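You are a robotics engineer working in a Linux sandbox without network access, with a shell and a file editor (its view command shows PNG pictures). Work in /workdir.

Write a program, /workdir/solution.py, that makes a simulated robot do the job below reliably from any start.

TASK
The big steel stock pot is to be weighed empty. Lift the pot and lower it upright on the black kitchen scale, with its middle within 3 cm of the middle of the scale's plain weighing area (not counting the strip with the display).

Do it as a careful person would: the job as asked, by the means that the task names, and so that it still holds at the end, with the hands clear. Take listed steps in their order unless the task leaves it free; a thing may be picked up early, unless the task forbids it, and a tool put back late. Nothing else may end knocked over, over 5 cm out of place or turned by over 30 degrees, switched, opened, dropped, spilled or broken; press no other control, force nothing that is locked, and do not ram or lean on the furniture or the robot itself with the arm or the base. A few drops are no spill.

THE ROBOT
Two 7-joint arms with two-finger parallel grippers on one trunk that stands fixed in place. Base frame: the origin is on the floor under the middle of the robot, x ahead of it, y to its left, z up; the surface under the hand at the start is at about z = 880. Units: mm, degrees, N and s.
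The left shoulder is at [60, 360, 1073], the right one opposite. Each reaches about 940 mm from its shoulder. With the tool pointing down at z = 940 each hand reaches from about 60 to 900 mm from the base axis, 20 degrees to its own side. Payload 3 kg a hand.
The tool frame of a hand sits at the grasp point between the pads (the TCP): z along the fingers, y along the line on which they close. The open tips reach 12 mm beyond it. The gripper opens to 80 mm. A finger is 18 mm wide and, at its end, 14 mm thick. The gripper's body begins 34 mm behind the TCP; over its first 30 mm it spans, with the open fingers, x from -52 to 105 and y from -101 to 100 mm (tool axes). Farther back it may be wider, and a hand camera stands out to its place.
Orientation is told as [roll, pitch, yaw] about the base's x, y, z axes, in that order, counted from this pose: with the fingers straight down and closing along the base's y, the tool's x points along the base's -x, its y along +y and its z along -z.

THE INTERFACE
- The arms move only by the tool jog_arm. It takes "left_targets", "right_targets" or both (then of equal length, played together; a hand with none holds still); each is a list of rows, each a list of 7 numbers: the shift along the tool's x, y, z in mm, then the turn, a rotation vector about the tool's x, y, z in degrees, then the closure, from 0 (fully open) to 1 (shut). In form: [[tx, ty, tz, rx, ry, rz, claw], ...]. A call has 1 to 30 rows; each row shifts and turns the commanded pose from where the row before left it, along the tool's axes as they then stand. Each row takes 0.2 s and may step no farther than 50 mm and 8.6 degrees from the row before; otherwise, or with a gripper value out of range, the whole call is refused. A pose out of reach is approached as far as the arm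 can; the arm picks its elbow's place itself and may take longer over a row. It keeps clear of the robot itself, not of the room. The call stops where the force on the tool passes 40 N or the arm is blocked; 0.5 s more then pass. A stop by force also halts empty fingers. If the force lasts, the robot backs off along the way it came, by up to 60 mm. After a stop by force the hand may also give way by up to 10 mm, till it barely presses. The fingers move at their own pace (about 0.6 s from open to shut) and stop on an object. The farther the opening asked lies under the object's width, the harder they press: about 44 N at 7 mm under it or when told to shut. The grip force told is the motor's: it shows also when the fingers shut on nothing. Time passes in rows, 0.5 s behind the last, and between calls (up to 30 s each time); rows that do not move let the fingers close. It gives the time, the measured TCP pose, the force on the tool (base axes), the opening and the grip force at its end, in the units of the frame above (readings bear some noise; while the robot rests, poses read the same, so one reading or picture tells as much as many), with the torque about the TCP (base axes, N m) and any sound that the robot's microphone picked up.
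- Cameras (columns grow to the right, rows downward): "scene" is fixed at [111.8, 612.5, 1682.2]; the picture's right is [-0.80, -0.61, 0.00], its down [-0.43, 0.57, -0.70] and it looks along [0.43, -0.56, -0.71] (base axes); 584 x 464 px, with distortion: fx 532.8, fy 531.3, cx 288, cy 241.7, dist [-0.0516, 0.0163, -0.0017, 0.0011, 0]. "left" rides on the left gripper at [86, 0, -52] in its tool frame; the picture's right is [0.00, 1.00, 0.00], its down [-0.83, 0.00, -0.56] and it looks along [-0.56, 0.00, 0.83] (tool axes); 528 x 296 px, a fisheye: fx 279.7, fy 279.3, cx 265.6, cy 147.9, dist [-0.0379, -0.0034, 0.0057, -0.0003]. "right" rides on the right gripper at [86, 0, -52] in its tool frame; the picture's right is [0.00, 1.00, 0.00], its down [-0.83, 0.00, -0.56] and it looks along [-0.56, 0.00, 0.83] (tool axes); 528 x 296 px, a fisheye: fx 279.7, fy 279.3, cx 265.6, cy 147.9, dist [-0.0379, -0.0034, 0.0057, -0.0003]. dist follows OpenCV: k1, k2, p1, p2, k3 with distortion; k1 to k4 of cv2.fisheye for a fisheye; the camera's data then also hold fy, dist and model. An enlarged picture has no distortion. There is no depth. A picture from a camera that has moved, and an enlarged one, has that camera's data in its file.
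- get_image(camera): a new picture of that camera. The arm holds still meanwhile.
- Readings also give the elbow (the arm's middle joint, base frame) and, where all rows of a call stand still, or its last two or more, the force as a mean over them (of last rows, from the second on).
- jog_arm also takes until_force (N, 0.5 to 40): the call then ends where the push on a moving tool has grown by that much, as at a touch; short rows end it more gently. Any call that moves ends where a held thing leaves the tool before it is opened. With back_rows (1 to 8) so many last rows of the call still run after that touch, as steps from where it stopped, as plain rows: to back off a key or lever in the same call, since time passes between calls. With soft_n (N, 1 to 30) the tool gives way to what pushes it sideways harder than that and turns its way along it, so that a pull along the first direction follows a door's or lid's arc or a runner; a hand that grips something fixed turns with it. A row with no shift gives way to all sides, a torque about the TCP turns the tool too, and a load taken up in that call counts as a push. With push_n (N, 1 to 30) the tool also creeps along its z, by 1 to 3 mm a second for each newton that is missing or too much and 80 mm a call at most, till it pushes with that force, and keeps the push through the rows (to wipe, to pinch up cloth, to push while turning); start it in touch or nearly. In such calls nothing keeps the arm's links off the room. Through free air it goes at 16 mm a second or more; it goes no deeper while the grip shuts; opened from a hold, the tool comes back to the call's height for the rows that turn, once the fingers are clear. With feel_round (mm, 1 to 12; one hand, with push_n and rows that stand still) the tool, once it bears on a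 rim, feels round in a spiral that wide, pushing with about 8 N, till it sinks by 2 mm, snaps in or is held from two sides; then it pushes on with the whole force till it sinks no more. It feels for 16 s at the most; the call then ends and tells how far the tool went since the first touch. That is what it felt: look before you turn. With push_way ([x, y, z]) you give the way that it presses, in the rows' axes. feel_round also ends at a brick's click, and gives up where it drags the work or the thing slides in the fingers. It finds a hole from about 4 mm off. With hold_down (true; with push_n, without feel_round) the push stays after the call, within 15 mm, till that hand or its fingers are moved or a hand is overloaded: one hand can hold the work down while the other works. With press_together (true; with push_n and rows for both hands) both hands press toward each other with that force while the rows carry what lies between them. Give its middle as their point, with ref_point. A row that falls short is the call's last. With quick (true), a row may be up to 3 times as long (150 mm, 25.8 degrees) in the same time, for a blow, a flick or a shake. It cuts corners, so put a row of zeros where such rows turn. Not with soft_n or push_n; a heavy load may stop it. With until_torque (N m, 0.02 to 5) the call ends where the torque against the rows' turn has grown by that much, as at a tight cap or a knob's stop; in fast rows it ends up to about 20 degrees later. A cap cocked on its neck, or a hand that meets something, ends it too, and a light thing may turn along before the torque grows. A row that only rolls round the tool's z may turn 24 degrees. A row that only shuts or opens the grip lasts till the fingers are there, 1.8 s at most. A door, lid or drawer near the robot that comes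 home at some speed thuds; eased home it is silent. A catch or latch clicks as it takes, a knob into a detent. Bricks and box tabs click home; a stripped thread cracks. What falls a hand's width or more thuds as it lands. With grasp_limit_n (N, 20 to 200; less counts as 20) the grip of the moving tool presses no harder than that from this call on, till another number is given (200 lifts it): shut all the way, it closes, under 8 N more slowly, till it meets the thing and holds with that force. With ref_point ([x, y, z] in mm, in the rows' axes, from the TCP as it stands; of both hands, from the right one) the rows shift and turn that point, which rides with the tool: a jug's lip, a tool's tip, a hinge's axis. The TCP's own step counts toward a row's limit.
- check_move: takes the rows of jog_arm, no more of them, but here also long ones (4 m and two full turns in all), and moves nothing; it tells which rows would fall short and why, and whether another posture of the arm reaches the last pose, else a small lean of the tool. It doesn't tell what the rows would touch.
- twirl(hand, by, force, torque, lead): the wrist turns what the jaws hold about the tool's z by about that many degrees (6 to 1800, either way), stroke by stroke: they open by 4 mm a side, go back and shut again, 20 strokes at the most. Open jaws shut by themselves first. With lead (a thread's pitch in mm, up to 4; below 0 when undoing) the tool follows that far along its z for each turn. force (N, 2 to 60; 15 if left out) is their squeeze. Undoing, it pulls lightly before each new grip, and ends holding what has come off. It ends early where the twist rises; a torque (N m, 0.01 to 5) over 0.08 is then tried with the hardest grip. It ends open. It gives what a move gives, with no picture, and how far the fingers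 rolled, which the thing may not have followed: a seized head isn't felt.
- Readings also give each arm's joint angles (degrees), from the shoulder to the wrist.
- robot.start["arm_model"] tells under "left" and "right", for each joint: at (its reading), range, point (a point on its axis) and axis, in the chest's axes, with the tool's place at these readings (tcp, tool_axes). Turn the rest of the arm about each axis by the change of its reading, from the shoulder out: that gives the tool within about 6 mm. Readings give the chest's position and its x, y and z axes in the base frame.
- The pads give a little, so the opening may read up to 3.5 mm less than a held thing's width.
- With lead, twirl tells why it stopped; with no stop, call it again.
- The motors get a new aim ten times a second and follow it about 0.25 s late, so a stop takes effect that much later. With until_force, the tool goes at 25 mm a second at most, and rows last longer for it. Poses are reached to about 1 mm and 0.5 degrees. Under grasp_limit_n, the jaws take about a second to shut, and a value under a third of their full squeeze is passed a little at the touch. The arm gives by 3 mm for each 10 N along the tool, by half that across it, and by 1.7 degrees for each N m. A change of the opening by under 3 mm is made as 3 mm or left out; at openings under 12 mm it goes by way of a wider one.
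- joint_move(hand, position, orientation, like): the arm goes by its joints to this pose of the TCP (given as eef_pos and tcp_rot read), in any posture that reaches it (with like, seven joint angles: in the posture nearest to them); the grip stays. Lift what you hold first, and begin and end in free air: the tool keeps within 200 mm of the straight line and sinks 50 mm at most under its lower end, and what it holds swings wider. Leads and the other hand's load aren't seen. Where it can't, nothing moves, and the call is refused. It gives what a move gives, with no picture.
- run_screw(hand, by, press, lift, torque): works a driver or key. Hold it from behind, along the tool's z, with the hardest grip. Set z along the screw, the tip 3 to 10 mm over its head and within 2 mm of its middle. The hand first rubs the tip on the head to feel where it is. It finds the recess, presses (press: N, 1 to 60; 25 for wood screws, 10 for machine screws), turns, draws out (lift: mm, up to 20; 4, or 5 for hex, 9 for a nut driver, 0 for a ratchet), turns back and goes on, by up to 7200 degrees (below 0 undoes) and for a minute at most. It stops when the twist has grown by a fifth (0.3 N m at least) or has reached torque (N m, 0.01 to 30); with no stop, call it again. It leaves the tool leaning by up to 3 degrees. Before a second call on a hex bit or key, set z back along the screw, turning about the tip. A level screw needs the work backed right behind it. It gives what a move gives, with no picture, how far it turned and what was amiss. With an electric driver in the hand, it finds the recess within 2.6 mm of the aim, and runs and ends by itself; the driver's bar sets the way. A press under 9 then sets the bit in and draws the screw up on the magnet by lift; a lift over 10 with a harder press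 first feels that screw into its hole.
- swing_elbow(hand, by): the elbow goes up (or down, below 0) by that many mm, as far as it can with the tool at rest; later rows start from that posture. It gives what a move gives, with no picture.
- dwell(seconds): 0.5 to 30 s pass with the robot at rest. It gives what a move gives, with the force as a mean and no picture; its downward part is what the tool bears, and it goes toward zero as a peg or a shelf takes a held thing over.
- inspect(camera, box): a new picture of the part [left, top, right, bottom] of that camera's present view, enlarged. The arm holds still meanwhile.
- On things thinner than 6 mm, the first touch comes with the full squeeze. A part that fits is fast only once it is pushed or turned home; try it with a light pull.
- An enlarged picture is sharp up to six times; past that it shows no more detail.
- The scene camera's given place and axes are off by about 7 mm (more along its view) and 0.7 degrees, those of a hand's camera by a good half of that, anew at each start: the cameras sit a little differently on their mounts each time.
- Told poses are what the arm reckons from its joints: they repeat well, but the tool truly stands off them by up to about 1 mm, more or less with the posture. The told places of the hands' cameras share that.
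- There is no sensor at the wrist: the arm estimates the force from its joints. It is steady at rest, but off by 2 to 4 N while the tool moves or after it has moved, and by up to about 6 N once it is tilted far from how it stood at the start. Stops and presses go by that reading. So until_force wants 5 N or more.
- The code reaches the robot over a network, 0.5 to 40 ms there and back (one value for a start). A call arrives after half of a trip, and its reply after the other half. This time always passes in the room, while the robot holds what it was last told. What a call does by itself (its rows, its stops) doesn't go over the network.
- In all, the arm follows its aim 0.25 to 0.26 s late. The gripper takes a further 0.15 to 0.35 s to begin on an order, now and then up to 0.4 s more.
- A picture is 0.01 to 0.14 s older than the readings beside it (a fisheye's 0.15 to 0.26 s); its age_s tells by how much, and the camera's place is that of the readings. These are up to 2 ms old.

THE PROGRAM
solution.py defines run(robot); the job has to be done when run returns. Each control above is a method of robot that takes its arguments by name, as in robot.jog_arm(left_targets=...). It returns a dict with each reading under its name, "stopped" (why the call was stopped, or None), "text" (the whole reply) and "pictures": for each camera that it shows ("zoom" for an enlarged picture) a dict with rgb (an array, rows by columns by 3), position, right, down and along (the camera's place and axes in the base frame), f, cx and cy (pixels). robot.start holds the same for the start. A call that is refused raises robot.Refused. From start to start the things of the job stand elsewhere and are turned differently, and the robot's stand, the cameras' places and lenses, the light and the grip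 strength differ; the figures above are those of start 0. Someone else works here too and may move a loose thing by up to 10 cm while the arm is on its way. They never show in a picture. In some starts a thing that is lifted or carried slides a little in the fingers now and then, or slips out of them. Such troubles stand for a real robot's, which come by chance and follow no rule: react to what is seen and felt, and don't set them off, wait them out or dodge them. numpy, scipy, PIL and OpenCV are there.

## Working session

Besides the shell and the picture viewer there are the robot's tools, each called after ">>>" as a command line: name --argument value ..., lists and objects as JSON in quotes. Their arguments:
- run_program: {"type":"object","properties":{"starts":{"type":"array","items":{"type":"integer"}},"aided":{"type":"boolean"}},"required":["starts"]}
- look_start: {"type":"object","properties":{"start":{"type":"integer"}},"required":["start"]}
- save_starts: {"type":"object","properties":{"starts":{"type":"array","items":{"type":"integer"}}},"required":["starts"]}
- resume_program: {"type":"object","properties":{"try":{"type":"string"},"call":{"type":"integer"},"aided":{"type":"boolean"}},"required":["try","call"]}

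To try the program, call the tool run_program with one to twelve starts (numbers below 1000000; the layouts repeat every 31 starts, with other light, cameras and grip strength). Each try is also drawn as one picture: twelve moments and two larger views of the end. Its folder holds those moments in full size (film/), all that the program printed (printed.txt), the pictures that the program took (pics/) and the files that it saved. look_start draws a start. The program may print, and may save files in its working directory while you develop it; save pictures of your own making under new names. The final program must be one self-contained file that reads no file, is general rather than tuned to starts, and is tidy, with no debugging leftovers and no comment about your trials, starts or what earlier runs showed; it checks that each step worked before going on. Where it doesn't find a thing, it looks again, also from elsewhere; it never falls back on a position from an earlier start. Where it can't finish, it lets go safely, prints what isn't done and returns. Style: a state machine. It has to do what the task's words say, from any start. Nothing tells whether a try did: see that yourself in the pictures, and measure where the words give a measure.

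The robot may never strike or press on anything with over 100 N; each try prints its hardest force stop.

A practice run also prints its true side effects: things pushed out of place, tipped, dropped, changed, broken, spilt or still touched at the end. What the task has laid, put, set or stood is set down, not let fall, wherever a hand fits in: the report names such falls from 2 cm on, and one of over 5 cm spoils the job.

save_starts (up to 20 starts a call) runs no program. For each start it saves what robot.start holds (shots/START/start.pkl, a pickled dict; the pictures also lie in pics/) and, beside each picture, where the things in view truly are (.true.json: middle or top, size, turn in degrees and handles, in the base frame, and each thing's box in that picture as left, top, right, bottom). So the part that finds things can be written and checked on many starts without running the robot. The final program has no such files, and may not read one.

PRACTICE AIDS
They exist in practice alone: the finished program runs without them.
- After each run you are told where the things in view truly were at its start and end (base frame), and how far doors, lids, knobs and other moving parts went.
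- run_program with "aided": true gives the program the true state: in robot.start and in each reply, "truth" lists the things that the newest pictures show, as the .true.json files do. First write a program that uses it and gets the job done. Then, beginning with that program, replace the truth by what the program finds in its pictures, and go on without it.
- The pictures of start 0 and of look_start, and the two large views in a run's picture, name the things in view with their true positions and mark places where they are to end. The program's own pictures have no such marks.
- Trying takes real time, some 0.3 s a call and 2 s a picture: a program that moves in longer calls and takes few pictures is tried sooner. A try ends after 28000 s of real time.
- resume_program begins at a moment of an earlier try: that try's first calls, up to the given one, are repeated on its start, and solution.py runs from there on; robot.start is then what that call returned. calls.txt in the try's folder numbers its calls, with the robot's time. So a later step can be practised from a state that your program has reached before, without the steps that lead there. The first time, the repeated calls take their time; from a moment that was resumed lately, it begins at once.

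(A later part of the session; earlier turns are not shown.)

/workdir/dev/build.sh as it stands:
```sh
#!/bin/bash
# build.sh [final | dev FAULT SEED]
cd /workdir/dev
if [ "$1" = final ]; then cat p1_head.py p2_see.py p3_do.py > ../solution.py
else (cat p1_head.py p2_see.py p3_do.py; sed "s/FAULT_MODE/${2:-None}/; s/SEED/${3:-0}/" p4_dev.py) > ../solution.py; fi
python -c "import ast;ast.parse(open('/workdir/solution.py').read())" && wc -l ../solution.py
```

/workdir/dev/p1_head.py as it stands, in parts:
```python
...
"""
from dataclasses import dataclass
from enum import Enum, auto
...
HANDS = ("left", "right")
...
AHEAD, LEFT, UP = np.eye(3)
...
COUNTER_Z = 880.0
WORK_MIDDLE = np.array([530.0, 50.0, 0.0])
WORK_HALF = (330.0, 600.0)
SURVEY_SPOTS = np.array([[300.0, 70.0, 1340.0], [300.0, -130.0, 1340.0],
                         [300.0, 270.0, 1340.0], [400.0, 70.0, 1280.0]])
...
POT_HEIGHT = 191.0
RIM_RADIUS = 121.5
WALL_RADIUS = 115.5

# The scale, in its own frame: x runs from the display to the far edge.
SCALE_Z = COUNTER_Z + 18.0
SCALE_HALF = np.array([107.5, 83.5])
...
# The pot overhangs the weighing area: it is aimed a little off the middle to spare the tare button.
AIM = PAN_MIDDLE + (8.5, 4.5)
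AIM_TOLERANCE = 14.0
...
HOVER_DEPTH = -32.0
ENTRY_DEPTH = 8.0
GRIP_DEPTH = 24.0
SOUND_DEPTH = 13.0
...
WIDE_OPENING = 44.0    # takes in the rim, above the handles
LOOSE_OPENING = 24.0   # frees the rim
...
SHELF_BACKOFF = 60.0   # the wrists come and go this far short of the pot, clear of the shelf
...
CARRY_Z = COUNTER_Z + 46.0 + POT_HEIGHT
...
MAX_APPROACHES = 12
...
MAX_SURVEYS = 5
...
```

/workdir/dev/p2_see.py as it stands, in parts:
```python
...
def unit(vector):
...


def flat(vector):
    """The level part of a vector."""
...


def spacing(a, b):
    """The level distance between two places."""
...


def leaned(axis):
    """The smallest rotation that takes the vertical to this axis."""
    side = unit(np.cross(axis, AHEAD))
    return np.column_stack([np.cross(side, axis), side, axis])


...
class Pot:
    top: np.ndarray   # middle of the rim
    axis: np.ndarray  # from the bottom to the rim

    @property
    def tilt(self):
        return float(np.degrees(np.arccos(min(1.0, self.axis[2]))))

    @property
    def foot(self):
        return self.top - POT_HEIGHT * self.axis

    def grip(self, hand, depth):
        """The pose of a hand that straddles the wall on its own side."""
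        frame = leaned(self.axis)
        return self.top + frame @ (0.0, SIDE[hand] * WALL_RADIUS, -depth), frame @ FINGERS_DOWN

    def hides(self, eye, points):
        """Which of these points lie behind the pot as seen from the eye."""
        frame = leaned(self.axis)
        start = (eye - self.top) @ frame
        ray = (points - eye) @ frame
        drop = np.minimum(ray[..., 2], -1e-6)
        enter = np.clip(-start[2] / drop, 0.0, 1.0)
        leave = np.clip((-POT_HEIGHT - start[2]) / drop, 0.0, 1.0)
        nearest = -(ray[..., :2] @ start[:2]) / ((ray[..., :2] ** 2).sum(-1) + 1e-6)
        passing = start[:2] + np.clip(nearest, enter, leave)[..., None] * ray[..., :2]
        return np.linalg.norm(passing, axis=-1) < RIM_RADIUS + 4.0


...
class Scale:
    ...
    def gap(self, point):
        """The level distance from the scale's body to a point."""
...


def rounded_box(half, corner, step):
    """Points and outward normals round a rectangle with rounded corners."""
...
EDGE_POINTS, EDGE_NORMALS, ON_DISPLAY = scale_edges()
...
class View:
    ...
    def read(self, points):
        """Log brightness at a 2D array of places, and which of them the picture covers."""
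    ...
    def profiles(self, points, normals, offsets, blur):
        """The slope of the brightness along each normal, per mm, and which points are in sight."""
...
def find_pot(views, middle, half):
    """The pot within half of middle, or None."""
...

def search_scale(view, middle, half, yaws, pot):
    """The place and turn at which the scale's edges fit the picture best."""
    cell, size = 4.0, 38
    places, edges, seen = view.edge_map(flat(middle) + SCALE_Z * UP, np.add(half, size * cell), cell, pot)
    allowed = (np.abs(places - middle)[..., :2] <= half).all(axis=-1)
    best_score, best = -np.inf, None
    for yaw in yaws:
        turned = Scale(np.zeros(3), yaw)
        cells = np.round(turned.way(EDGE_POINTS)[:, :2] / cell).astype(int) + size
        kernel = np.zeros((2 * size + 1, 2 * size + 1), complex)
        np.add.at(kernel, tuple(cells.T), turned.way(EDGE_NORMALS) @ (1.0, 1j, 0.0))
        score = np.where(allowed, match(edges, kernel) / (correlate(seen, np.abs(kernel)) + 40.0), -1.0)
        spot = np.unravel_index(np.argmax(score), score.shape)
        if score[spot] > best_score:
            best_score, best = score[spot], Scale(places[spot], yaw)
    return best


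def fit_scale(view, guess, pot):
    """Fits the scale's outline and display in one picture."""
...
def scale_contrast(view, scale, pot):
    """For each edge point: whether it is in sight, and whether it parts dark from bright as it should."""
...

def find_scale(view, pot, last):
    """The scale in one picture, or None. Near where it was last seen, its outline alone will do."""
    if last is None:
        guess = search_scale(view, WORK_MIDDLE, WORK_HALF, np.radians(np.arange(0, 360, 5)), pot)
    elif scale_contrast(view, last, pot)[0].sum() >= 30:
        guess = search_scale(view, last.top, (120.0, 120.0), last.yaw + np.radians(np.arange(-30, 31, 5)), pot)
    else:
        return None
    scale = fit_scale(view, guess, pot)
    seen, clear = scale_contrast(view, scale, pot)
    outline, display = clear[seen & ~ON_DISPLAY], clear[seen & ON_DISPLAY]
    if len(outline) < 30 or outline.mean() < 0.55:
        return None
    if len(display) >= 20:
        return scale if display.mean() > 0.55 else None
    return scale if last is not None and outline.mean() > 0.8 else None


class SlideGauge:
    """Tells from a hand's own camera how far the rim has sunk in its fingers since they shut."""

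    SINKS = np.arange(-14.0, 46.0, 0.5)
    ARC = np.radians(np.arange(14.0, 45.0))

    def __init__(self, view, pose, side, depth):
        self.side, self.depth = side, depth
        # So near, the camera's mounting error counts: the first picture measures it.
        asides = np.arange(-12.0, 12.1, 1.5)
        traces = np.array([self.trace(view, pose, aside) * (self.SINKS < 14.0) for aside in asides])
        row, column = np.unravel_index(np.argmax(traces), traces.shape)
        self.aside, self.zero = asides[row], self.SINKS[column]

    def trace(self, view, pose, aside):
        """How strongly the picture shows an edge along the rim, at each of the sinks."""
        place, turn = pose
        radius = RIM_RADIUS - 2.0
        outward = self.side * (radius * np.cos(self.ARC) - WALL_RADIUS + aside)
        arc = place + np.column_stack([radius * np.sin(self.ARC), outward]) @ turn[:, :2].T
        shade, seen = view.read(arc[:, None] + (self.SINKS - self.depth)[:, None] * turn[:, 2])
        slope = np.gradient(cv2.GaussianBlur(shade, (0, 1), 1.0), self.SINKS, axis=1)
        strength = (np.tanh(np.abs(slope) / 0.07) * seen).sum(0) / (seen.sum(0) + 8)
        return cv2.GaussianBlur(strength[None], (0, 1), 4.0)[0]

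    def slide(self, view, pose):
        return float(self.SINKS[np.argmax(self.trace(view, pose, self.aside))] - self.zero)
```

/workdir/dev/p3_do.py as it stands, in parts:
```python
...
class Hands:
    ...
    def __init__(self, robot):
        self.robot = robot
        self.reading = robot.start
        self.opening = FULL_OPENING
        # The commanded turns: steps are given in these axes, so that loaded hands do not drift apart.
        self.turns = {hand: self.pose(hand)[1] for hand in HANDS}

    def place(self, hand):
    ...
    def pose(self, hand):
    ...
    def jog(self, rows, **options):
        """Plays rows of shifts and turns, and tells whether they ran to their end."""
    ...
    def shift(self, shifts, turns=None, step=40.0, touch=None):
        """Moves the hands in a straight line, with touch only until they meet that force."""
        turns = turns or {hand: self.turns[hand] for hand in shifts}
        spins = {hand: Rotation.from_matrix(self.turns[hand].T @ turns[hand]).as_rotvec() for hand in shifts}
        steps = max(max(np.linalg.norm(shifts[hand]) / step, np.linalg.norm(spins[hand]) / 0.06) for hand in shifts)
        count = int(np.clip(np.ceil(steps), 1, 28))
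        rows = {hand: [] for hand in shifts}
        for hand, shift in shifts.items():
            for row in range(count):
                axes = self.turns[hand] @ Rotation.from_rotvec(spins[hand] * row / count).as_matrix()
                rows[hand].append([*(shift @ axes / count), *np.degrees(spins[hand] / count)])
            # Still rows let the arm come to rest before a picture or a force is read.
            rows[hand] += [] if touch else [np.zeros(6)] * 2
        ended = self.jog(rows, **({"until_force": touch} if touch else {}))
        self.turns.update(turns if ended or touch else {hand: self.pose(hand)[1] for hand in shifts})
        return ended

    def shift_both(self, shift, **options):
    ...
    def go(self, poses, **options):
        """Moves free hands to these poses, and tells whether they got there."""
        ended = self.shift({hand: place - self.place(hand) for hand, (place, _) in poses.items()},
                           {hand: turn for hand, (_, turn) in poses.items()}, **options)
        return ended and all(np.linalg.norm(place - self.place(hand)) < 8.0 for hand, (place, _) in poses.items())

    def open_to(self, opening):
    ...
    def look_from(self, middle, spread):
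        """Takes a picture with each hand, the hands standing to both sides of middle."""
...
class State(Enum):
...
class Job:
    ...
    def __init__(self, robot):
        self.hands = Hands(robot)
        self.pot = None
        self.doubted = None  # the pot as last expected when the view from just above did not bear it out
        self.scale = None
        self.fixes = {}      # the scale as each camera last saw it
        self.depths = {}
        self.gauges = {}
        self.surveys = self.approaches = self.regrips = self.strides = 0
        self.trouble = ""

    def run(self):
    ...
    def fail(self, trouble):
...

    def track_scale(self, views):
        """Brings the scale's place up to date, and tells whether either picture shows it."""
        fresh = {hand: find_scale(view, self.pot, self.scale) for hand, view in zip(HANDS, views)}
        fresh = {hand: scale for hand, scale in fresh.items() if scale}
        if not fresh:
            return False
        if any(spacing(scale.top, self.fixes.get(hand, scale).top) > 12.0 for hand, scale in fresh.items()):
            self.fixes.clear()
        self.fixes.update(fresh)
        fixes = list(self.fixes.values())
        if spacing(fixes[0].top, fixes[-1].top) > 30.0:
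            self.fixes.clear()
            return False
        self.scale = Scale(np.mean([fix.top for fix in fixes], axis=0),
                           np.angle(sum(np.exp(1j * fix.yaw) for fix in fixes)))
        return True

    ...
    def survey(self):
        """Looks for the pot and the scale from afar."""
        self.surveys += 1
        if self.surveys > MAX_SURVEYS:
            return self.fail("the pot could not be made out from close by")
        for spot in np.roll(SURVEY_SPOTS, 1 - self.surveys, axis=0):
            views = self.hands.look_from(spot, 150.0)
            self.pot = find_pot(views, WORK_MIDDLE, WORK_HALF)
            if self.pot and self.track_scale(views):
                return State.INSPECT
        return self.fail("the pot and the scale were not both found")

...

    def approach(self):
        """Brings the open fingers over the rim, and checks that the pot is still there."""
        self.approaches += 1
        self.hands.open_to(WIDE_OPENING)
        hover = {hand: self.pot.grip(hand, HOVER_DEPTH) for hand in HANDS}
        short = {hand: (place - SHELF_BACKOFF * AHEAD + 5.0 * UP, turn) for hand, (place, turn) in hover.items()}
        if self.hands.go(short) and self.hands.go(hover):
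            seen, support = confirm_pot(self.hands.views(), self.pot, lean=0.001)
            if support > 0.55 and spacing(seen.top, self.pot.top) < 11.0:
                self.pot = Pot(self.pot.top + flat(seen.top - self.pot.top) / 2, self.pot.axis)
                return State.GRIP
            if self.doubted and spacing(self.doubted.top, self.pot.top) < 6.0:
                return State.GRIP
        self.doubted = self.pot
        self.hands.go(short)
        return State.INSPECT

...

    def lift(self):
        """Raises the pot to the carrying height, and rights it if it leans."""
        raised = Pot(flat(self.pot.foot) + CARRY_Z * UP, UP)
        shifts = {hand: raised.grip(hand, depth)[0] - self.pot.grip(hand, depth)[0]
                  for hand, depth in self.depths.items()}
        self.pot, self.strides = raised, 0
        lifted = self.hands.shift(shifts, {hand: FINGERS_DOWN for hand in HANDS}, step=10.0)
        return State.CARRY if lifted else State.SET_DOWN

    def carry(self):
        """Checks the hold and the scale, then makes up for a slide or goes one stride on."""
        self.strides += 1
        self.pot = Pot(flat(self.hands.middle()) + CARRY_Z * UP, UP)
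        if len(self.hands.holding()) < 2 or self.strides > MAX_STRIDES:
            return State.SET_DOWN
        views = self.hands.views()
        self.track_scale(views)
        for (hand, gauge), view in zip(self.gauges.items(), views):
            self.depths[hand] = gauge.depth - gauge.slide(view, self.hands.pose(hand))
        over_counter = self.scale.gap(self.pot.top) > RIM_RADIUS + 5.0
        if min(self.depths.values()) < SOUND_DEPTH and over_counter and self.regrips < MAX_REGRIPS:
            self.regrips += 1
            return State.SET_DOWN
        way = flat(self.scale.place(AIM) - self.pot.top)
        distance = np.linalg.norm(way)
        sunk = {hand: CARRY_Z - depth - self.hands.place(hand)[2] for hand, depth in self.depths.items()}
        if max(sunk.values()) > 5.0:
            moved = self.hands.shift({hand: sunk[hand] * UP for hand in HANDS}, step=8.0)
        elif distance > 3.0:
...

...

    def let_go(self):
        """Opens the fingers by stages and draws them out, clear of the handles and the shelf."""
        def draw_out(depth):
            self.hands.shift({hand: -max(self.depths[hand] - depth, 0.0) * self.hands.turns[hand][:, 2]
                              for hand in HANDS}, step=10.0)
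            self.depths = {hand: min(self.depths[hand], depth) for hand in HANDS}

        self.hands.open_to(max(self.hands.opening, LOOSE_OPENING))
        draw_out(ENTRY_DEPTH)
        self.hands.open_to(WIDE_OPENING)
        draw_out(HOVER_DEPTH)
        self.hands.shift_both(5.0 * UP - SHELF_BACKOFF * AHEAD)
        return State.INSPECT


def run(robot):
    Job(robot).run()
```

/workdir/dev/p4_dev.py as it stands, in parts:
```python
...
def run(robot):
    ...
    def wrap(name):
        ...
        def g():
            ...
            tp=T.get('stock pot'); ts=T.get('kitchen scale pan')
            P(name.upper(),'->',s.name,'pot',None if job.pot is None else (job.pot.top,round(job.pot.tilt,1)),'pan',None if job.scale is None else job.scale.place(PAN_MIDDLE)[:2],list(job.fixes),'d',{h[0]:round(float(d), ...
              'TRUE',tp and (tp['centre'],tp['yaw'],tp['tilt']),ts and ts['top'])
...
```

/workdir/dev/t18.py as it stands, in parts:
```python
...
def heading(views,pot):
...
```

```bash
cd /workdir/dev; python - <<'E'
def sub(s,a,b):
    assert s.count(a)==1,(s.count(a),a); return s.replace(a,b)
s=open('p1_head.py').read()
s=sub(s,"from dataclasses import dataclass","from dataclasses import dataclass, replace")
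s=sub(s,"WALL_RADIUS = 115.5\n","WALL_RADIUS = 115.5\nHANDLE_HALF = np.array([31.5, 150.0])  # to the legs and to the bar, from the pot's axis\nHANDLE_DEPTH = 32.0\n")
s=sub(s,"(8.5, 4.5)","(7.0, 4.0)")
s=sub(s,"ENTRY_DEPTH = 8.0\n","EXIT_DEPTH = -2.0\nENTRY_DEPTH = 8.0\n")
open('p1_head.py','w').write(s)

s=open('p2_see.py').read()
s=sub(s,'''def leaned(axis):
    """The smallest rotation that takes the vertical to this axis."""
    side = unit(np.cross(axis, AHEAD))
    return np.column_stack([np.cross(side, axis), side, axis])
''','''def leaned(axis, heading=0.0):
    """A frame whose z is this axis, turned about it by heading."""
    side = unit(np.cross(axis, AHEAD))
    return np.column_stack([np.cross(side, axis), side, axis]) @ Rotation.from_rotvec(heading * UP).as_matrix()
''')
s=sub(s,'''    top: np.ndarray   # middle of the rim
    axis: np.ndarray  # from the bottom to the rim
''','''    top: np.ndarray       # middle of the rim
    axis: np.ndarray      # from the bottom to the rim
    heading: float = 0.0  # turn of the line between the two grips, in radians
''')
s=sub(s,'''        frame = leaned(self.axis)
        return self.top + frame @''','''        frame = leaned(self.axis, self.heading)
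        return self.top + frame @''')
s=sub(s,'''def search_scale(''','''def grip_heading(views, pot):
    """The turn of the line of grip that keeps the fingers off the handles' legs."""
    outline, outward = rounded_box(HANDLE_HALF, 14.0, 3.0)
    handles = np.abs(outline[:, 1]) > RIM_RADIUS + 3.0
    headings = np.radians(np.arange(-90.0, 90.0))
    planes = [leaned(pot.axis, heading)[:, :2].T for heading in headings]
    points = pot.top - HANDLE_DEPTH * pot.axis + np.vstack([outline[handles] @ plane for plane in planes])
    normals = np.vstack([outward[handles] @ plane for plane in planes])
    ridges, counts = 0.0, 20.0
    for view in views:
        slope, seen = view.profiles(points, normals, np.arange(-6.0, 6.1), 1.0)
        seen &= ~pot.hides(view.eye, points)
        ridge = np.tanh(np.minimum(slope.max(axis=1), -slope.min(axis=1)).clip(0.0) / 0.04)
        ridges += (ridge * seen).reshape(len(headings), -1).sum(axis=1)
        counts += seen.reshape(len(headings), -1).sum(axis=1)
    turn = headings[np.argmax(ridges / counts)]
    # Through the handles where they point nearly sideways, else beside them.
    beside = np.radians(28.0)
    return turn if abs(turn) < beside / 2 else turn - np.sign(turn) * max(beside, abs(turn))


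def search_scale(''')
i=s.index('def find_scale'); j=s.index('class SlideGauge')
s=s[:i]+'''def find_scale(view, pot, last, outline_will_do):
    """The scale in one picture, near where it was last seen if that is known, or None."""
    if last is None:
        guess = search_scale(view, WORK_MIDDLE, WORK_HALF, np.radians(np.arange(0, 360, 5)), pot)
    else:
        guess = search_scale(view, last.top, (120.0, 120.0), last.yaw + np.radians(np.arange(-30, 31, 5)), pot)
    scale = fit_scale(view, guess, pot)
    seen, clear = scale_contrast(view, scale, pot)
    outline, display = clear[seen & ~ON_DISPLAY], clear[seen & ON_DISPLAY]
    if len(outline) < 30 or outline.mean() < 0.55:
        return None
    if len(display) >= 20:
        return scale if display.mean() > 0.55 else None
    # With the display covered, the outline can only confirm a known place, and only if it shows a corner.
    normals = EDGE_NORMALS[seen & clear & ~ON_DISPLAY]
    sound = outline.mean() > 0.8 and np.linalg.eigvalsh(normals.T @ normals)[0] > 6.0
    return scale if outline_will_do and sound and last and spacing(scale.top, last.top) < 15.0 else None


'''+s[j:]
open('p2_see.py','w').write(s)

s=open('p3_do.py').read()
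s=sub(s,'''        # The commanded turns: steps are given in these axes, so that loaded hands do not drift apart.
        self.turns = {hand: self.pose(hand)[1] for hand in HANDS}
''','''        self.turns = {}  # as commanded: steps are given in these axes, so that loaded hands do not drift apart
''')
s=sub(s,'''        ended = self.jog(rows, **({"until_force": touch} if touch else {}))
        self.turns.update(turns if ended or touch else {hand: self.pose(hand)[1] for hand in shifts})
        return ended
''','''        self.turns.update(turns)
        return self.jog(rows, **({"until_force": touch} if touch else {}))
''')
s=sub(s,'''and tells whether they got there."""
''','''and tells whether they got there."""
        self.turns = {hand: self.pose(hand)[1] for hand in HANDS}
''')
s=sub(s,'''        self.fixes = {}      # the scale as each camera last saw it
''','''        self.origin = None   # where the pot was first picked up
        self.scale = None
        self.fixes = {}      # the scale as each camera last saw it
        self.scale_checked = self.scale_lost = False
''').replace("        self.scale = None\n        self.origin","        self.origin")
i=s.index('    def track_scale'); j=s.index('    def approach')
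s=s[:i]+'''    def track_scale(self, views, outline_will_do=True):
        """Brings the scale's place up to date, and tells whether either picture shows it."""
        last = None if self.scale_lost else self.scale
        fresh = {hand: find_scale(view, self.pot, last, outline_will_do) for hand, view in zip(HANDS, views)}
        fresh = {hand: scale for hand, scale in fresh.items() if scale}
        # Each camera has an error of its own, so the scale has moved when one camera's fix has.
        moved = any(spacing(scale.top, self.fixes.get(hand, scale).top) > 12.0 for hand, scale in fresh.items())
        self.fixes = fresh if moved else {**self.fixes, **fresh}
        fixes = list(self.fixes.values())
        if not fresh:
            return False
        if spacing(fixes[0].top, fixes[-1].top) > 30.0:
            self.fixes = {}
            return False
        self.scale = Scale(np.mean([fix.top for fix in fixes], axis=0),
                           np.angle(sum(np.exp(1j * fix.yaw) for fix in fixes)))
        self.scale_checked, self.scale_lost = True, False
        return True

    def resting(self, pot):
        """The pot with the height that follows from what it stands on."""
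        if pot.tilt > 2.5:
            height = POT_HEIGHT * pot.axis[2] + WALL_RADIUS * np.linalg.norm(flat(pot.axis))
            return Pot(flat(pot.top) + (COUNTER_Z + height) * UP, pot.axis)
        floor = SCALE_Z if self.scale.gap(pot.top) < 10.0 else COUNTER_Z
        return Pot(flat(pot.top) + (floor + POT_HEIGHT) * UP, UP)

    def survey(self):
        """Looks for the pot and the scale from afar, from one spot after another."""
        self.surveys += 1
        if self.surveys > MAX_SURVEYS:
            return self.fail("the pot and the scale could not be kept in sight")
        self.pot = None
        for spot in np.roll(SURVEY_SPOTS, 1 - self.surveys, axis=0):
            views = self.hands.look_from(spot, 150.0)
            self.pot = find_pot(views, WORK_MIDDLE, WORK_HALF) or self.pot
            if self.pot and self.track_scale(views):
                return State.INSPECT
        if self.pot is None or self.scale is None:
            return self.fail("the scale was not found" if self.pot else "the pot was not found")
        self.scale_lost = True
        return State.INSPECT

    def inspect(self):
        """Measures the pot from close by, and checks whether it stands where it should."""
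        spot = flat(self.pot.top) - 140.0 * AHEAD + (COUNTER_Z + POT_HEIGHT + 200.0) * UP
        views = self.hands.look_from(np.maximum(spot, (220.0, -np.inf, 0.0)), 125.0)
        self.pot = find_pot(views, self.pot.top, (150.0, 150.0))
        if self.pot is None:
            return State.SURVEY
        self.track_scale(views)
        self.pot = self.resting(self.pot)
        placed = self.pot.tilt == 0.0 and spacing(self.pot.top, self.scale.place(AIM)) < AIM_TOLERANCE
        if placed and self.scale_checked:
            return State.DONE
        if placed and not self.scale_lost:
            return State.SURVEY
        if self.scale_lost and self.scale.gap(self.pot.top) > RIM_RADIUS:
            return State.SURVEY
        if self.approaches >= MAX_APPROACHES:
            return self.fail("the pot does not stand on the middle of the scale")
        self.pot.heading = grip_heading(views, self.pot)
        return State.APPROACH

'''+s[j:]
s=sub(s,"self.pot = Pot(self.pot.top + flat(seen.top - self.pot.top) / 2, self.pot.axis)","self.pot = replace(self.pot, top=self.pot.top + flat(seen.top - self.pot.top) / 2)")
i=s.index('    def lift'); j=s.index('    def carry')
s=s[:i]+'''    def lift(self):
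        """Raises the pot to the carrying height, and rights it if it leans."""
        raised = Pot(flat(self.pot.foot) + CARRY_Z * UP, UP, self.pot.heading)
        grips = {hand: raised.grip(hand, depth) for hand, depth in self.depths.items()}
        lifted = self.hands.shift({hand: grips[hand][0] - self.pot.grip(hand, self.depths[hand])[0] for hand in HANDS},
                                  {hand: grips[hand][1] for hand in HANDS}, step=10.0)
        self.pot, self.strides = raised, 0
        self.origin = raised.top if self.origin is None else self.origin
        return State.CARRY if lifted else State.SET_DOWN

'''+s[j:]
s=sub(s,'''        self.track_scale(views)
        for (hand''','''        self.track_scale(views, outline_will_do=False)
        for (hand''')
s=sub(s,'''        way = flat(self.scale.place(AIM) - self.pot.top)
''','''        # A scale that cannot be seen lies behind the pot: carrying the pot back uncovers it.
        way = flat((self.origin if self.scale_lost else self.scale.place(AIM)) - self.pot.top)
''')
i=s.index('    def let_go'); j=s.index('def run(robot)')
s=s[:i]+'''    def let_go(self):
        """Opens the fingers by stages and draws them out, clear of the handles and the shelf."""
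        poses = {hand: self.hands.pose(hand) for hand in HANDS}
        for opening, depth in ((LOOSE_OPENING, EXIT_DEPTH), (WIDE_OPENING, HOVER_DEPTH)):
            self.hands.open_to(max(self.hands.opening, opening))
            self.hands.go({hand: (place - max(self.depths[hand] - depth, 0.0) * turn[:, 2], turn)
                           for hand, (place, turn) in poses.items()}, step=10.0)
        self.hands.shift_both(5.0 * UP - SHELF_BACKOFF * AHEAD)
        self.scale_checked = False
        return State.INSPECT


'''+s[j:]
open('p3_do.py','w').write(s)
s=open('p4_dev.py').read()
s=sub(s,"round(job.pot.tilt,1))","round(job.pot.tilt,1),round(float(np.degrees(job.pot.heading))))")
open('p4_dev.py','w').write(s)
E
./build.sh dev "'one'" 0; sed -n '/^class Job/,/def run/p' p3_do.py
```

```text
744 ../solution.py
class Job:
    """Each state has a method of its name that does one step and returns the next state."""

    def __init__(self, robot):
        self.hands = Hands(robot)
        self.pot = None
        self.doubted = None  # the pot as last expected when the view from just above did not bear it out
        self.origin = None   # where the pot was first picked up
        self.scale = None
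        self.fixes = {}      # the scale as each camera last saw it
        self.scale_checked = self.scale_lost = False
        self.depths = {}
        self.gauges = {}
        self.surveys = self.approaches = self.regrips = self.strides = 0
        self.trouble = ""

    def run(self):
```

>>> run_program --starts '[0,31,33,35,38,42]' --aided true

```text
start 0: the program ran to its end; ended at 87 s after 94 calls; force stops 1, the hardest at 40 N; side effects: none; picture: runs/006_start0/film.png
truly, at the start (base frame, mm): stock pot middle [389.0, 203.0, 976.0], turned -90.0 degrees; kitchen scale pan top [598.0, -103.0, 898.0], turned -90.0 degrees; kitchen scale tare button middle [494.0, -158.0, 899.0], slid to -0.0 (shut 0.0, open 2.0); kitchen scale middle [580.0, -103.0, 889.0], turned -90.0 degrees; dessert spoon middle [360.0, -298.0, 887.0], turned 0.0 degrees; fork middle [300.0, -263.0, 886.0], turned 0.0 degrees; hardness meter middle [547.0, -336.0, 889.0], turned -93.0 degrees; beaker middle [750.0, -223.0, 935.0], turned -90.0 degrees; hardness meter power button middle [543.0, -417.0, 902.0], slid to -0.0 (shut 0.0, open 4.0); coffee cup middle [818.0, 289.0, 913.0], turned -148.0 degrees; probe thermometer middle [627.0, -336.0, 889.0], turned -86.0 degrees; probe thermometer power button middle [632.0, -417.0, 902.0], slid to -0.0 (shut 0.0, open 4.0); highball glass middle [780.0, -353.0, 952.0], turned -90.0 degrees; food tub middle [850.0, 250.0, 1470.0], turned -90.0 degrees
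truly, at the end (base frame, mm): stock pot middle [603.0, -98.0, 994.0], turned -97.0 degrees; kitchen scale pan top [598.0, -103.0, 898.0], turned -90.0 degrees; kitchen scale tare button middle [494.0, -158.0, 899.0], slid to -0.0 (shut 0.0, open 2.0); dessert spoon middle [360.0, -298.0, 887.0], turned 0.0 degrees; fork middle [300.0, -263.0, 886.0], turned 0.0 degrees; kitchen scale middle [580.0, -103.0, 889.0], turned -90.0 degrees; hardness meter middle [547.0, -336.0, 889.0], turned -93.0 degrees; hardness meter power button middle [543.0, -417.0, 902.0], slid to -0.0 (shut 0.0, open 4.0); beaker middle [750.0, -223.0, 935.0], turned -90.0 degrees; probe thermometer middle [627.0, -336.0, 889.0], turned -86.0 degrees
truly, parts that move: kitchen scale tare button slides from 0 (shut) to 2 (open) mm: -0 at the start, -0 to -0 on the way, -0 at the end; hardness meter power button slides from 0 (shut) to 4 (open) mm: -0 at the start, -0 to -0 on the way, -0 at the end; probe thermometer power button slides from 0 (shut) to 4 (open) mm: -0 at the start, -0 to -0 on the way, -0 at the end; spoon drawer slides from 0 (shut) to 368 (open) mm: 0 at the start, 0 to 0 on the way, 0 at the end; fork drawer slides from 0 (shut) to 368 (open) mm: 0 at the start, 0 to 0 on the way, 0 at the end; spray bottle trigger turns from 0 (shut) to 20 (open) degrees: -0 at the start, -0 to -0 on the way, -0 at the end
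The pot stands on the scale.
SU IN AP GR LI CA4 SD LE IN AP GR LI CA10 SD LE IN

start 31: the program ran to its end; ended at 83 s after 89 calls; force stops 0; side effects: none; picture: runs/006_start31/film.png
truly, at the start (base frame, mm): stock pot middle [389.0, 203.0, 976.0], turned -90.0 degrees; kitchen scale pan top [598.0, -103.0, 898.0], turned -90.0 degrees; beaker middle [750.0, -223.0, 935.0], turned -90.0 degrees; kitchen scale middle [580.0, -103.0, 889.0], turned -90.0 degrees; kitchen scale tare button middle [494.0, -158.0, 899.0], slid to -0.0 (shut 0.0, open 2.0); highball glass middle [780.0, -353.0, 952.0], turned -90.0 degrees; spray bottle trigger middle [932.0, -258.0, 1105.0], turned to -0.0 degrees (shut 0.0, open 20.0); probe thermometer middle [627.0, -336.0, 889.0], turned -86.0 degrees; hardness meter middle [547.0, -336.0, 889.0], turned -93.0 degrees; spray bottle middle [920.0, -223.0, 1015.0], turned 110.0 degrees; probe thermometer power button middle [632.0, -417.0, 902.0], slid to -0.0 (shut 0.0, open 4.0); small shallow steel pan middle [860.0, -63.0, 912.0], turned -90.0 degrees; hardness meter power button middle [543.0, -417.0, 902.0], slid to -0.0 (shut 0.0, open 4.0); pint glass middle [900.0, -353.0, 955.0], turned -90.0 degrees; dessert spoon middle [360.0, -298.0, 887.0], turned 0.0 degrees; fork middle [300.0, -263.0, 886.0], turned 0.0 degrees
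truly, at the end (base frame, mm): stock pot middle [603.0, -96.0, 994.0], turned -94.0 degrees; kitchen scale pan top [598.0, -103.0, 898.0], turned -90.0 degrees; kitchen scale tare button middle [494.0, -158.0, 899.0], slid to -0.0 (shut 0.0, open 2.0); dessert spoon middle [360.0, -298.0, 887.0], turned 0.0 degrees; fork middle [300.0, -263.0, 886.0], turned 0.0 degrees; kitchen scale middle [580.0, -103.0, 889.0], turned -90.0 degrees; hardness meter middle [547.0, -336.0, 889.0], turned -93.0 degrees; hardness meter power button middle [543.0, -417.0, 902.0], slid to -0.0 (shut 0.0, open 4.0); beaker middle [750.0, -223.0, 935.0], turned -90.0 degrees; probe thermometer middle [627.0, -336.0, 889.0], turned -86.0 degrees
truly, parts that move: kitchen scale tare button slides from 0 (shut) to 2 (open) mm: -0 at the start, -0 to -0 on the way, -0 at the end; spray bottle trigger turns from 0 (shut) to 20 (open) degrees: -0 at the start, -0 to -0 on the way, -0 at the end; probe thermometer power button slides from 0 (shut) to 4 (open) mm: -0 at the start, -0 to -0 on the way, -0 at the end; hardness meter power button slides from 0 (shut) to 4 (open) mm: -0 at the start, -0 to -0 on the way, -0 at the end; spoon drawer slides from 0 (shut) to 368 (open) mm: 0 at the start, 0 to 0 on the way, 0 at the end; fork drawer slides from 0 (shut) to 368 (open) mm: 0 at the start, 0 to 0 on the way, 0 at the end; left glass brush turns from 0 (shut) to 360 (open) degrees: 0 at the start, 0 to 0 on the way, 0 at the end
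The pot stands on the scale.
SU IN AP GR LI CA5 SD LE IN AP GR LI CA8 SD LE IN

start 33: the program ran to its end; ended at 111 s after 114 calls; force stops 0; side effects: none; picture: runs/006_start33/film.png
truly, at the start (base frame, mm): stock pot middle [573.0, 183.0, 976.0], turned -90.0 degrees; kitchen scale pan top [598.0, -94.0, 898.0], turned -90.0 degrees; beaker middle [750.0, -214.0, 935.0], turned -90.0 degrees; kitchen scale middle [580.0, -94.0, 889.0], turned -90.0 degrees; spray bottle trigger middle [932.0, -248.0, 1105.0], turned to -0.0 degrees (shut 0.0, open 20.0); kitchen scale tare button middle [494.0, -149.0, 899.0], slid to -0.0 (shut 0.0, open 2.0); highball glass middle [780.0, -344.0, 952.0], turned -90.0 degrees; probe thermometer middle [627.0, -327.0, 889.0], turned -86.0 degrees; coffee cup middle [818.0, 298.0, 913.0], turned -148.0 degrees; spray bottle middle [920.0, -214.0, 1015.0], turned 110.0 degrees; hardness meter middle [547.0, -327.0, 889.0], turned -93.0 degrees; probe thermometer power button middle [632.0, -408.0, 902.0], slid to -0.0 (shut 0.0, open 4.0); hardness meter power button middle [543.0, -408.0, 902.0], slid to -0.0 (shut 0.0, open 4.0); small shallow steel pan middle [860.0, -54.0, 912.0], turned -90.0 degrees; pint glass middle [900.0, -344.0, 955.0], turned -90.0 degrees; cutlery pot middle [925.0, 306.0, 945.0], turned -90.0 degrees
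truly, at the end (base frame, mm): stock pot middle [606.0, -93.0, 994.0], turned -87.0 degrees; kitchen scale tare button middle [494.0, -149.0, 899.0], slid to -0.0 (shut 0.0, open 2.0); dessert spoon middle [360.0, -289.0, 887.0], turned 0.0 degrees; fork middle [300.0, -254.0, 886.0], turned 0.0 degrees; kitchen scale middle [580.0, -94.0, 889.0], turned -90.0 degrees; hardness meter middle [547.0, -327.0, 889.0], turned -93.0 degrees; hardness meter power button middle [543.0, -408.0, 902.0], slid to -0.0 (shut 0.0, open 4.0); probe thermometer middle [627.0, -327.0, 889.0], turned -86.0 degrees; beaker middle [750.0, -214.0, 935.0], turned -90.0 degrees; probe thermometer power button middle [632.0, -408.0, 902.0], slid to -0.0 (shut 0.0, open 4.0)
truly, parts that move: spray bottle trigger turns from 0 (shut) to 20 (open) degrees: -0 at the start, -0 to -0 on the way, -0 at the end; kitchen scale tare button slides from 0 (shut) to 2 (open) mm: -0 at the start, -0 to -0 on the way, -0 at the end; probe thermometer power button slides from 0 (shut) to 4 (open) mm: -0 at the start, -0 to -0 on the way, -0 at the end; hardness meter power button slides from 0 (shut) to 4 (open) mm: -0 at the start, -0 to -0 on the way, -0 at the end; spoon drawer slides from 0 (shut) to 368 (open) mm: 0 at the start, 0 to 0 on the way, 0 at the end
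The pot stands on the scale.
SU IN AP GR LI CA SD LE IN AP GR LI CA8 SD LE IN AP GR LI CA4 SD LE IN

start 35: the program ran to its end; ended at 121 s after 126 calls; force stops 0; side effects: none; picture: runs/006_start35/film.png
truly, at the start (base frame, mm): stock pot middle [395.0, 279.0, 976.0], turned -90.0 degrees; kitchen scale pan top [648.0, -6.0, 898.0], turned -90.0 degrees; kitchen scale tare button middle [544.0, -61.0, 899.0], slid to -0.0 (shut 0.0, open 2.0); kitchen scale middle [630.0, -6.0, 889.0], turned -90.0 degrees; dessert spoon middle [410.0, -201.0, 887.0], turned 0.0 degrees; fork middle [350.0, -166.0, 886.0], turned 0.0 degrees; hardness meter middle [597.0, -239.0, 889.0], turned -93.0 degrees; hardness meter power button middle [593.0, -320.0, 902.0], slid to -0.0 (shut 0.0, open 4.0); beaker middle [800.0, -126.0, 935.0], turned -90.0 degrees; probe thermometer middle [677.0, -239.0, 889.0], turned -86.0 degrees; probe thermometer power button middle [682.0, -320.0, 902.0], slid to -0.0 (shut 0.0, open 4.0); highball glass middle [830.0, -256.0, 952.0], turned -90.0 degrees; coffee cup middle [868.0, 386.0, 913.0], turned -148.0 degrees
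truly, at the end (base frame, mm): stock pot middle [654.0, 3.0, 994.0], turned -79.0 degrees; kitchen scale tare button middle [544.0, -61.0, 899.0], slid to -0.0 (shut 0.0, open 2.0); dessert spoon middle [410.0, -201.0, 887.0], turned 0.0 degrees; fork middle [350.0, -166.0, 886.0], turned 0.0 degrees; kitchen scale middle [630.0, -6.0, 889.0], turned -90.0 degrees; hardness meter middle [597.0, -239.0, 889.0], turned -93.0 degrees; hardness meter power button middle [593.0, -320.0, 902.0], slid to -0.0 (shut 0.0, open 4.0); beaker middle [800.0, -126.0, 935.0], turned -90.0 degrees; probe thermometer middle [677.0, -239.0, 889.0], turned -86.0 degrees
truly, parts that move: kitchen scale tare button slides from 0 (shut) to 2 (open) mm: -0 at the start, -0 to -0 on the way, -0 at the end; hardness meter power button slides from 0 (shut) to 4 (open) mm: -0 at the start, -0 to -0 on the way, -0 at the end; probe thermometer power button slides from 0 (shut) to 4 (open) mm: -0 at the start, -0 to -0 on the way, -0 at the end; spoon drawer slides from 0 (shut) to 368 (open) mm: 0 at the start, 0 to 0 on the way, 0 at the end; fork drawer slides from 0 (shut) to 368 (open) mm: 0 at the start, 0 to 0 on the way, 0 at the end
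The pot stands on the scale.
SU IN AP GR LI CA SD LE IN AP GR LI CA2 SD LE IN AP GR LI CA13 SD LE IN

start 38: the program ran to its end; ended at 120 s after 120 calls; force stops 0; side effects: none; picture: runs/006_start38/film.png
truly, at the start (base frame, mm): stock pot middle [543.0, 200.0, 976.0], turned -90.0 degrees; kitchen scale pan top [598.0, -57.0, 898.0], turned -90.0 degrees; kitchen scale tare button middle [494.0, -112.0, 899.0], slid to -0.0 (shut 0.0, open 2.0); kitchen scale middle [580.0, -57.0, 889.0], turned -90.0 degrees; dessert spoon middle [360.0, -252.0, 887.0], turned 0.0 degrees; fork middle [300.0, -217.0, 886.0], turned 0.0 degrees; hardness meter middle [547.0, -290.0, 889.0], turned -93.0 degrees; beaker middle [750.0, -177.0, 935.0], turned -90.0 degrees; hardness meter power button middle [543.0, -371.0, 902.0], slid to -0.0 (shut 0.0, open 4.0); probe thermometer middle [627.0, -290.0, 889.0], turned -86.0 degrees; probe thermometer power button middle [632.0, -371.0, 902.0], slid to -0.0 (shut 0.0, open 4.0); coffee cup middle [818.0, 335.0, 913.0], turned -148.0 degrees; highball glass middle [780.0, -307.0, 952.0], turned -90.0 degrees; plate rack middle [732.0, 663.0, 930.0], turned -90.0 degrees
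truly, at the end (base frame, mm): stock pot middle [604.0, -54.0, 994.0], turned -88.0 degrees; kitchen scale pan top [598.0, -57.0, 898.0], turned -90.0 degrees; kitchen scale tare button middle [494.0, -112.0, 899.0], slid to -0.0 (shut 0.0, open 2.0); dessert spoon middle [360.0, -252.0, 887.0], turned 0.0 degrees; fork middle [300.0, -217.0, 886.0], turned 0.0 degrees; kitchen scale middle [580.0, -57.0, 889.0], turned -90.0 degrees; hardness meter middle [547.0, -290.0, 889.0], turned -93.0 degrees; hardness meter power button middle [543.0, -371.0, 902.0], slid to -0.0 (shut 0.0, open 4.0); food tub middle [850.0, 60.0, 1470.0], turned -90.0 degrees; probe thermometer middle [627.0, -290.0, 889.0], turned -86.0 degrees; beaker middle [750.0, -177.0, 935.0], turned -90.0 degrees; probe thermometer power button middle [632.0, -371.0, 902.0], slid to -0.0 (shut 0.0, open 4.0)
truly, parts that move: kitchen scale tare button slides from 0 (shut) to 2 (open) mm: -0 at the start, -0 to -0 on the way, -0 at the end; hardness meter power button slides from 0 (shut) to 4 (open) mm: -0 at the start, -0 to -0 on the way, -0 at the end; probe thermometer power button slides from 0 (shut) to 4 (open) mm: -0 at the start, -0 to -0 on the way, -0 at the end; spoon drawer slides from 0 (shut) to 368 (open) mm: 0 at the start, 0 to 0 on the way, 0 at the end; fork drawer slides from 0 (shut) to 368 (open) mm: 0 at the start, 0 to 0 on the way, 0 at the end
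The pot stands on the scale.
SU IN AP IN AP GR LI CA3 SD LE IN AP GR LI CA3 SD LE IN AP GR LI CA7 SD LE IN

start 42: the program ran to its end; ended at 80 s after 83 calls; force stops 0; side effects: none; picture: runs/006_start42/film.png
truly, at the start (base frame, mm): stock pot middle [540.0, 207.0, 976.0], turned -90.0 degrees; kitchen scale pan top [598.0, -82.0, 898.0], turned -90.0 degrees; kitchen scale tare button middle [494.0, -137.0, 899.0], slid to -0.0 (shut 0.0, open 2.0); kitchen scale middle [580.0, -82.0, 889.0], turned -90.0 degrees; coffee cup middle [818.0, 311.0, 913.0], turned -148.0 degrees; beaker middle [750.0, -202.0, 935.0], turned -90.0 degrees; dessert spoon middle [360.0, -277.0, 887.0], turned 0.0 degrees; fork middle [300.0, -242.0, 886.0], turned 0.0 degrees; hardness meter middle [547.0, -315.0, 889.0], turned -93.0 degrees; cutlery pot middle [925.0, 318.0, 945.0], turned -90.0 degrees; soup bowl middle [875.0, 163.0, 907.0], turned 64.0 degrees; hardness meter power button middle [543.0, -396.0, 902.0], slid to -0.0 (shut 0.0, open 4.0); probe thermometer middle [627.0, -315.0, 889.0], turned -86.0 degrees; plate rack middle [732.0, 638.0, 930.0], turned -90.0 degrees; probe thermometer power button middle [632.0, -396.0, 902.0], slid to -0.0 (shut 0.0, open 4.0); highball glass middle [780.0, -332.0, 952.0], turned -90.0 degrees
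truly, at the end (base frame, mm): stock pot middle [604.0, -77.0, 994.0], turned -90.0 degrees; kitchen scale pan top [598.0, -82.0, 898.0], turned -90.0 degrees; kitchen scale tare button middle [494.0, -137.0, 899.0], slid to -0.0 (shut 0.0, open 2.0); dessert spoon middle [360.0, -277.0, 887.0], turned 0.0 degrees; fork middle [300.0, -242.0, 886.0], turned 0.0 degrees; kitchen scale middle [580.0, -82.0, 889.0], turned -90.0 degrees; hardness meter middle [547.0, -315.0, 889.0], turned -93.0 degrees; hardness meter power button middle [543.0, -396.0, 902.0], slid to -0.0 (shut 0.0, open 4.0); beaker middle [750.0, -202.0, 935.0], turned -90.0 degrees; probe thermometer middle [627.0, -315.0, 889.0], turned -86.0 degrees
truly, parts that move: kitchen scale tare button slides from 0 (shut) to 2 (open) mm: -0 at the start, -0 to -0 on the way, -0 at the end; hardness meter power button slides from 0 (shut) to 4 (open) mm: -0 at the start, -0 to -0 on the way, -0 at the end; probe thermometer power button slides from 0 (shut) to 4 (open) mm: -0 at the start, -0 to -0 on the way, -0 at the end; spoon drawer slides from 0 (shut) to 368 (open) mm: 0 at the start, 0 to 0 on the way, 0 at the end; fork drawer slides from 0 (shut) to 368 (open) mm: 0 at the start, 0 to 0 on the way, 0 at the end; spray bottle trigger turns from 0 (shut) to 20 (open) degrees: -0 at the start, -0 to -0 on the way, -0 at the end
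The pot stands on the scale.
SU IN AP GR LI CA7 SD LE IN AP GR LI CA4 SD LE IN
```

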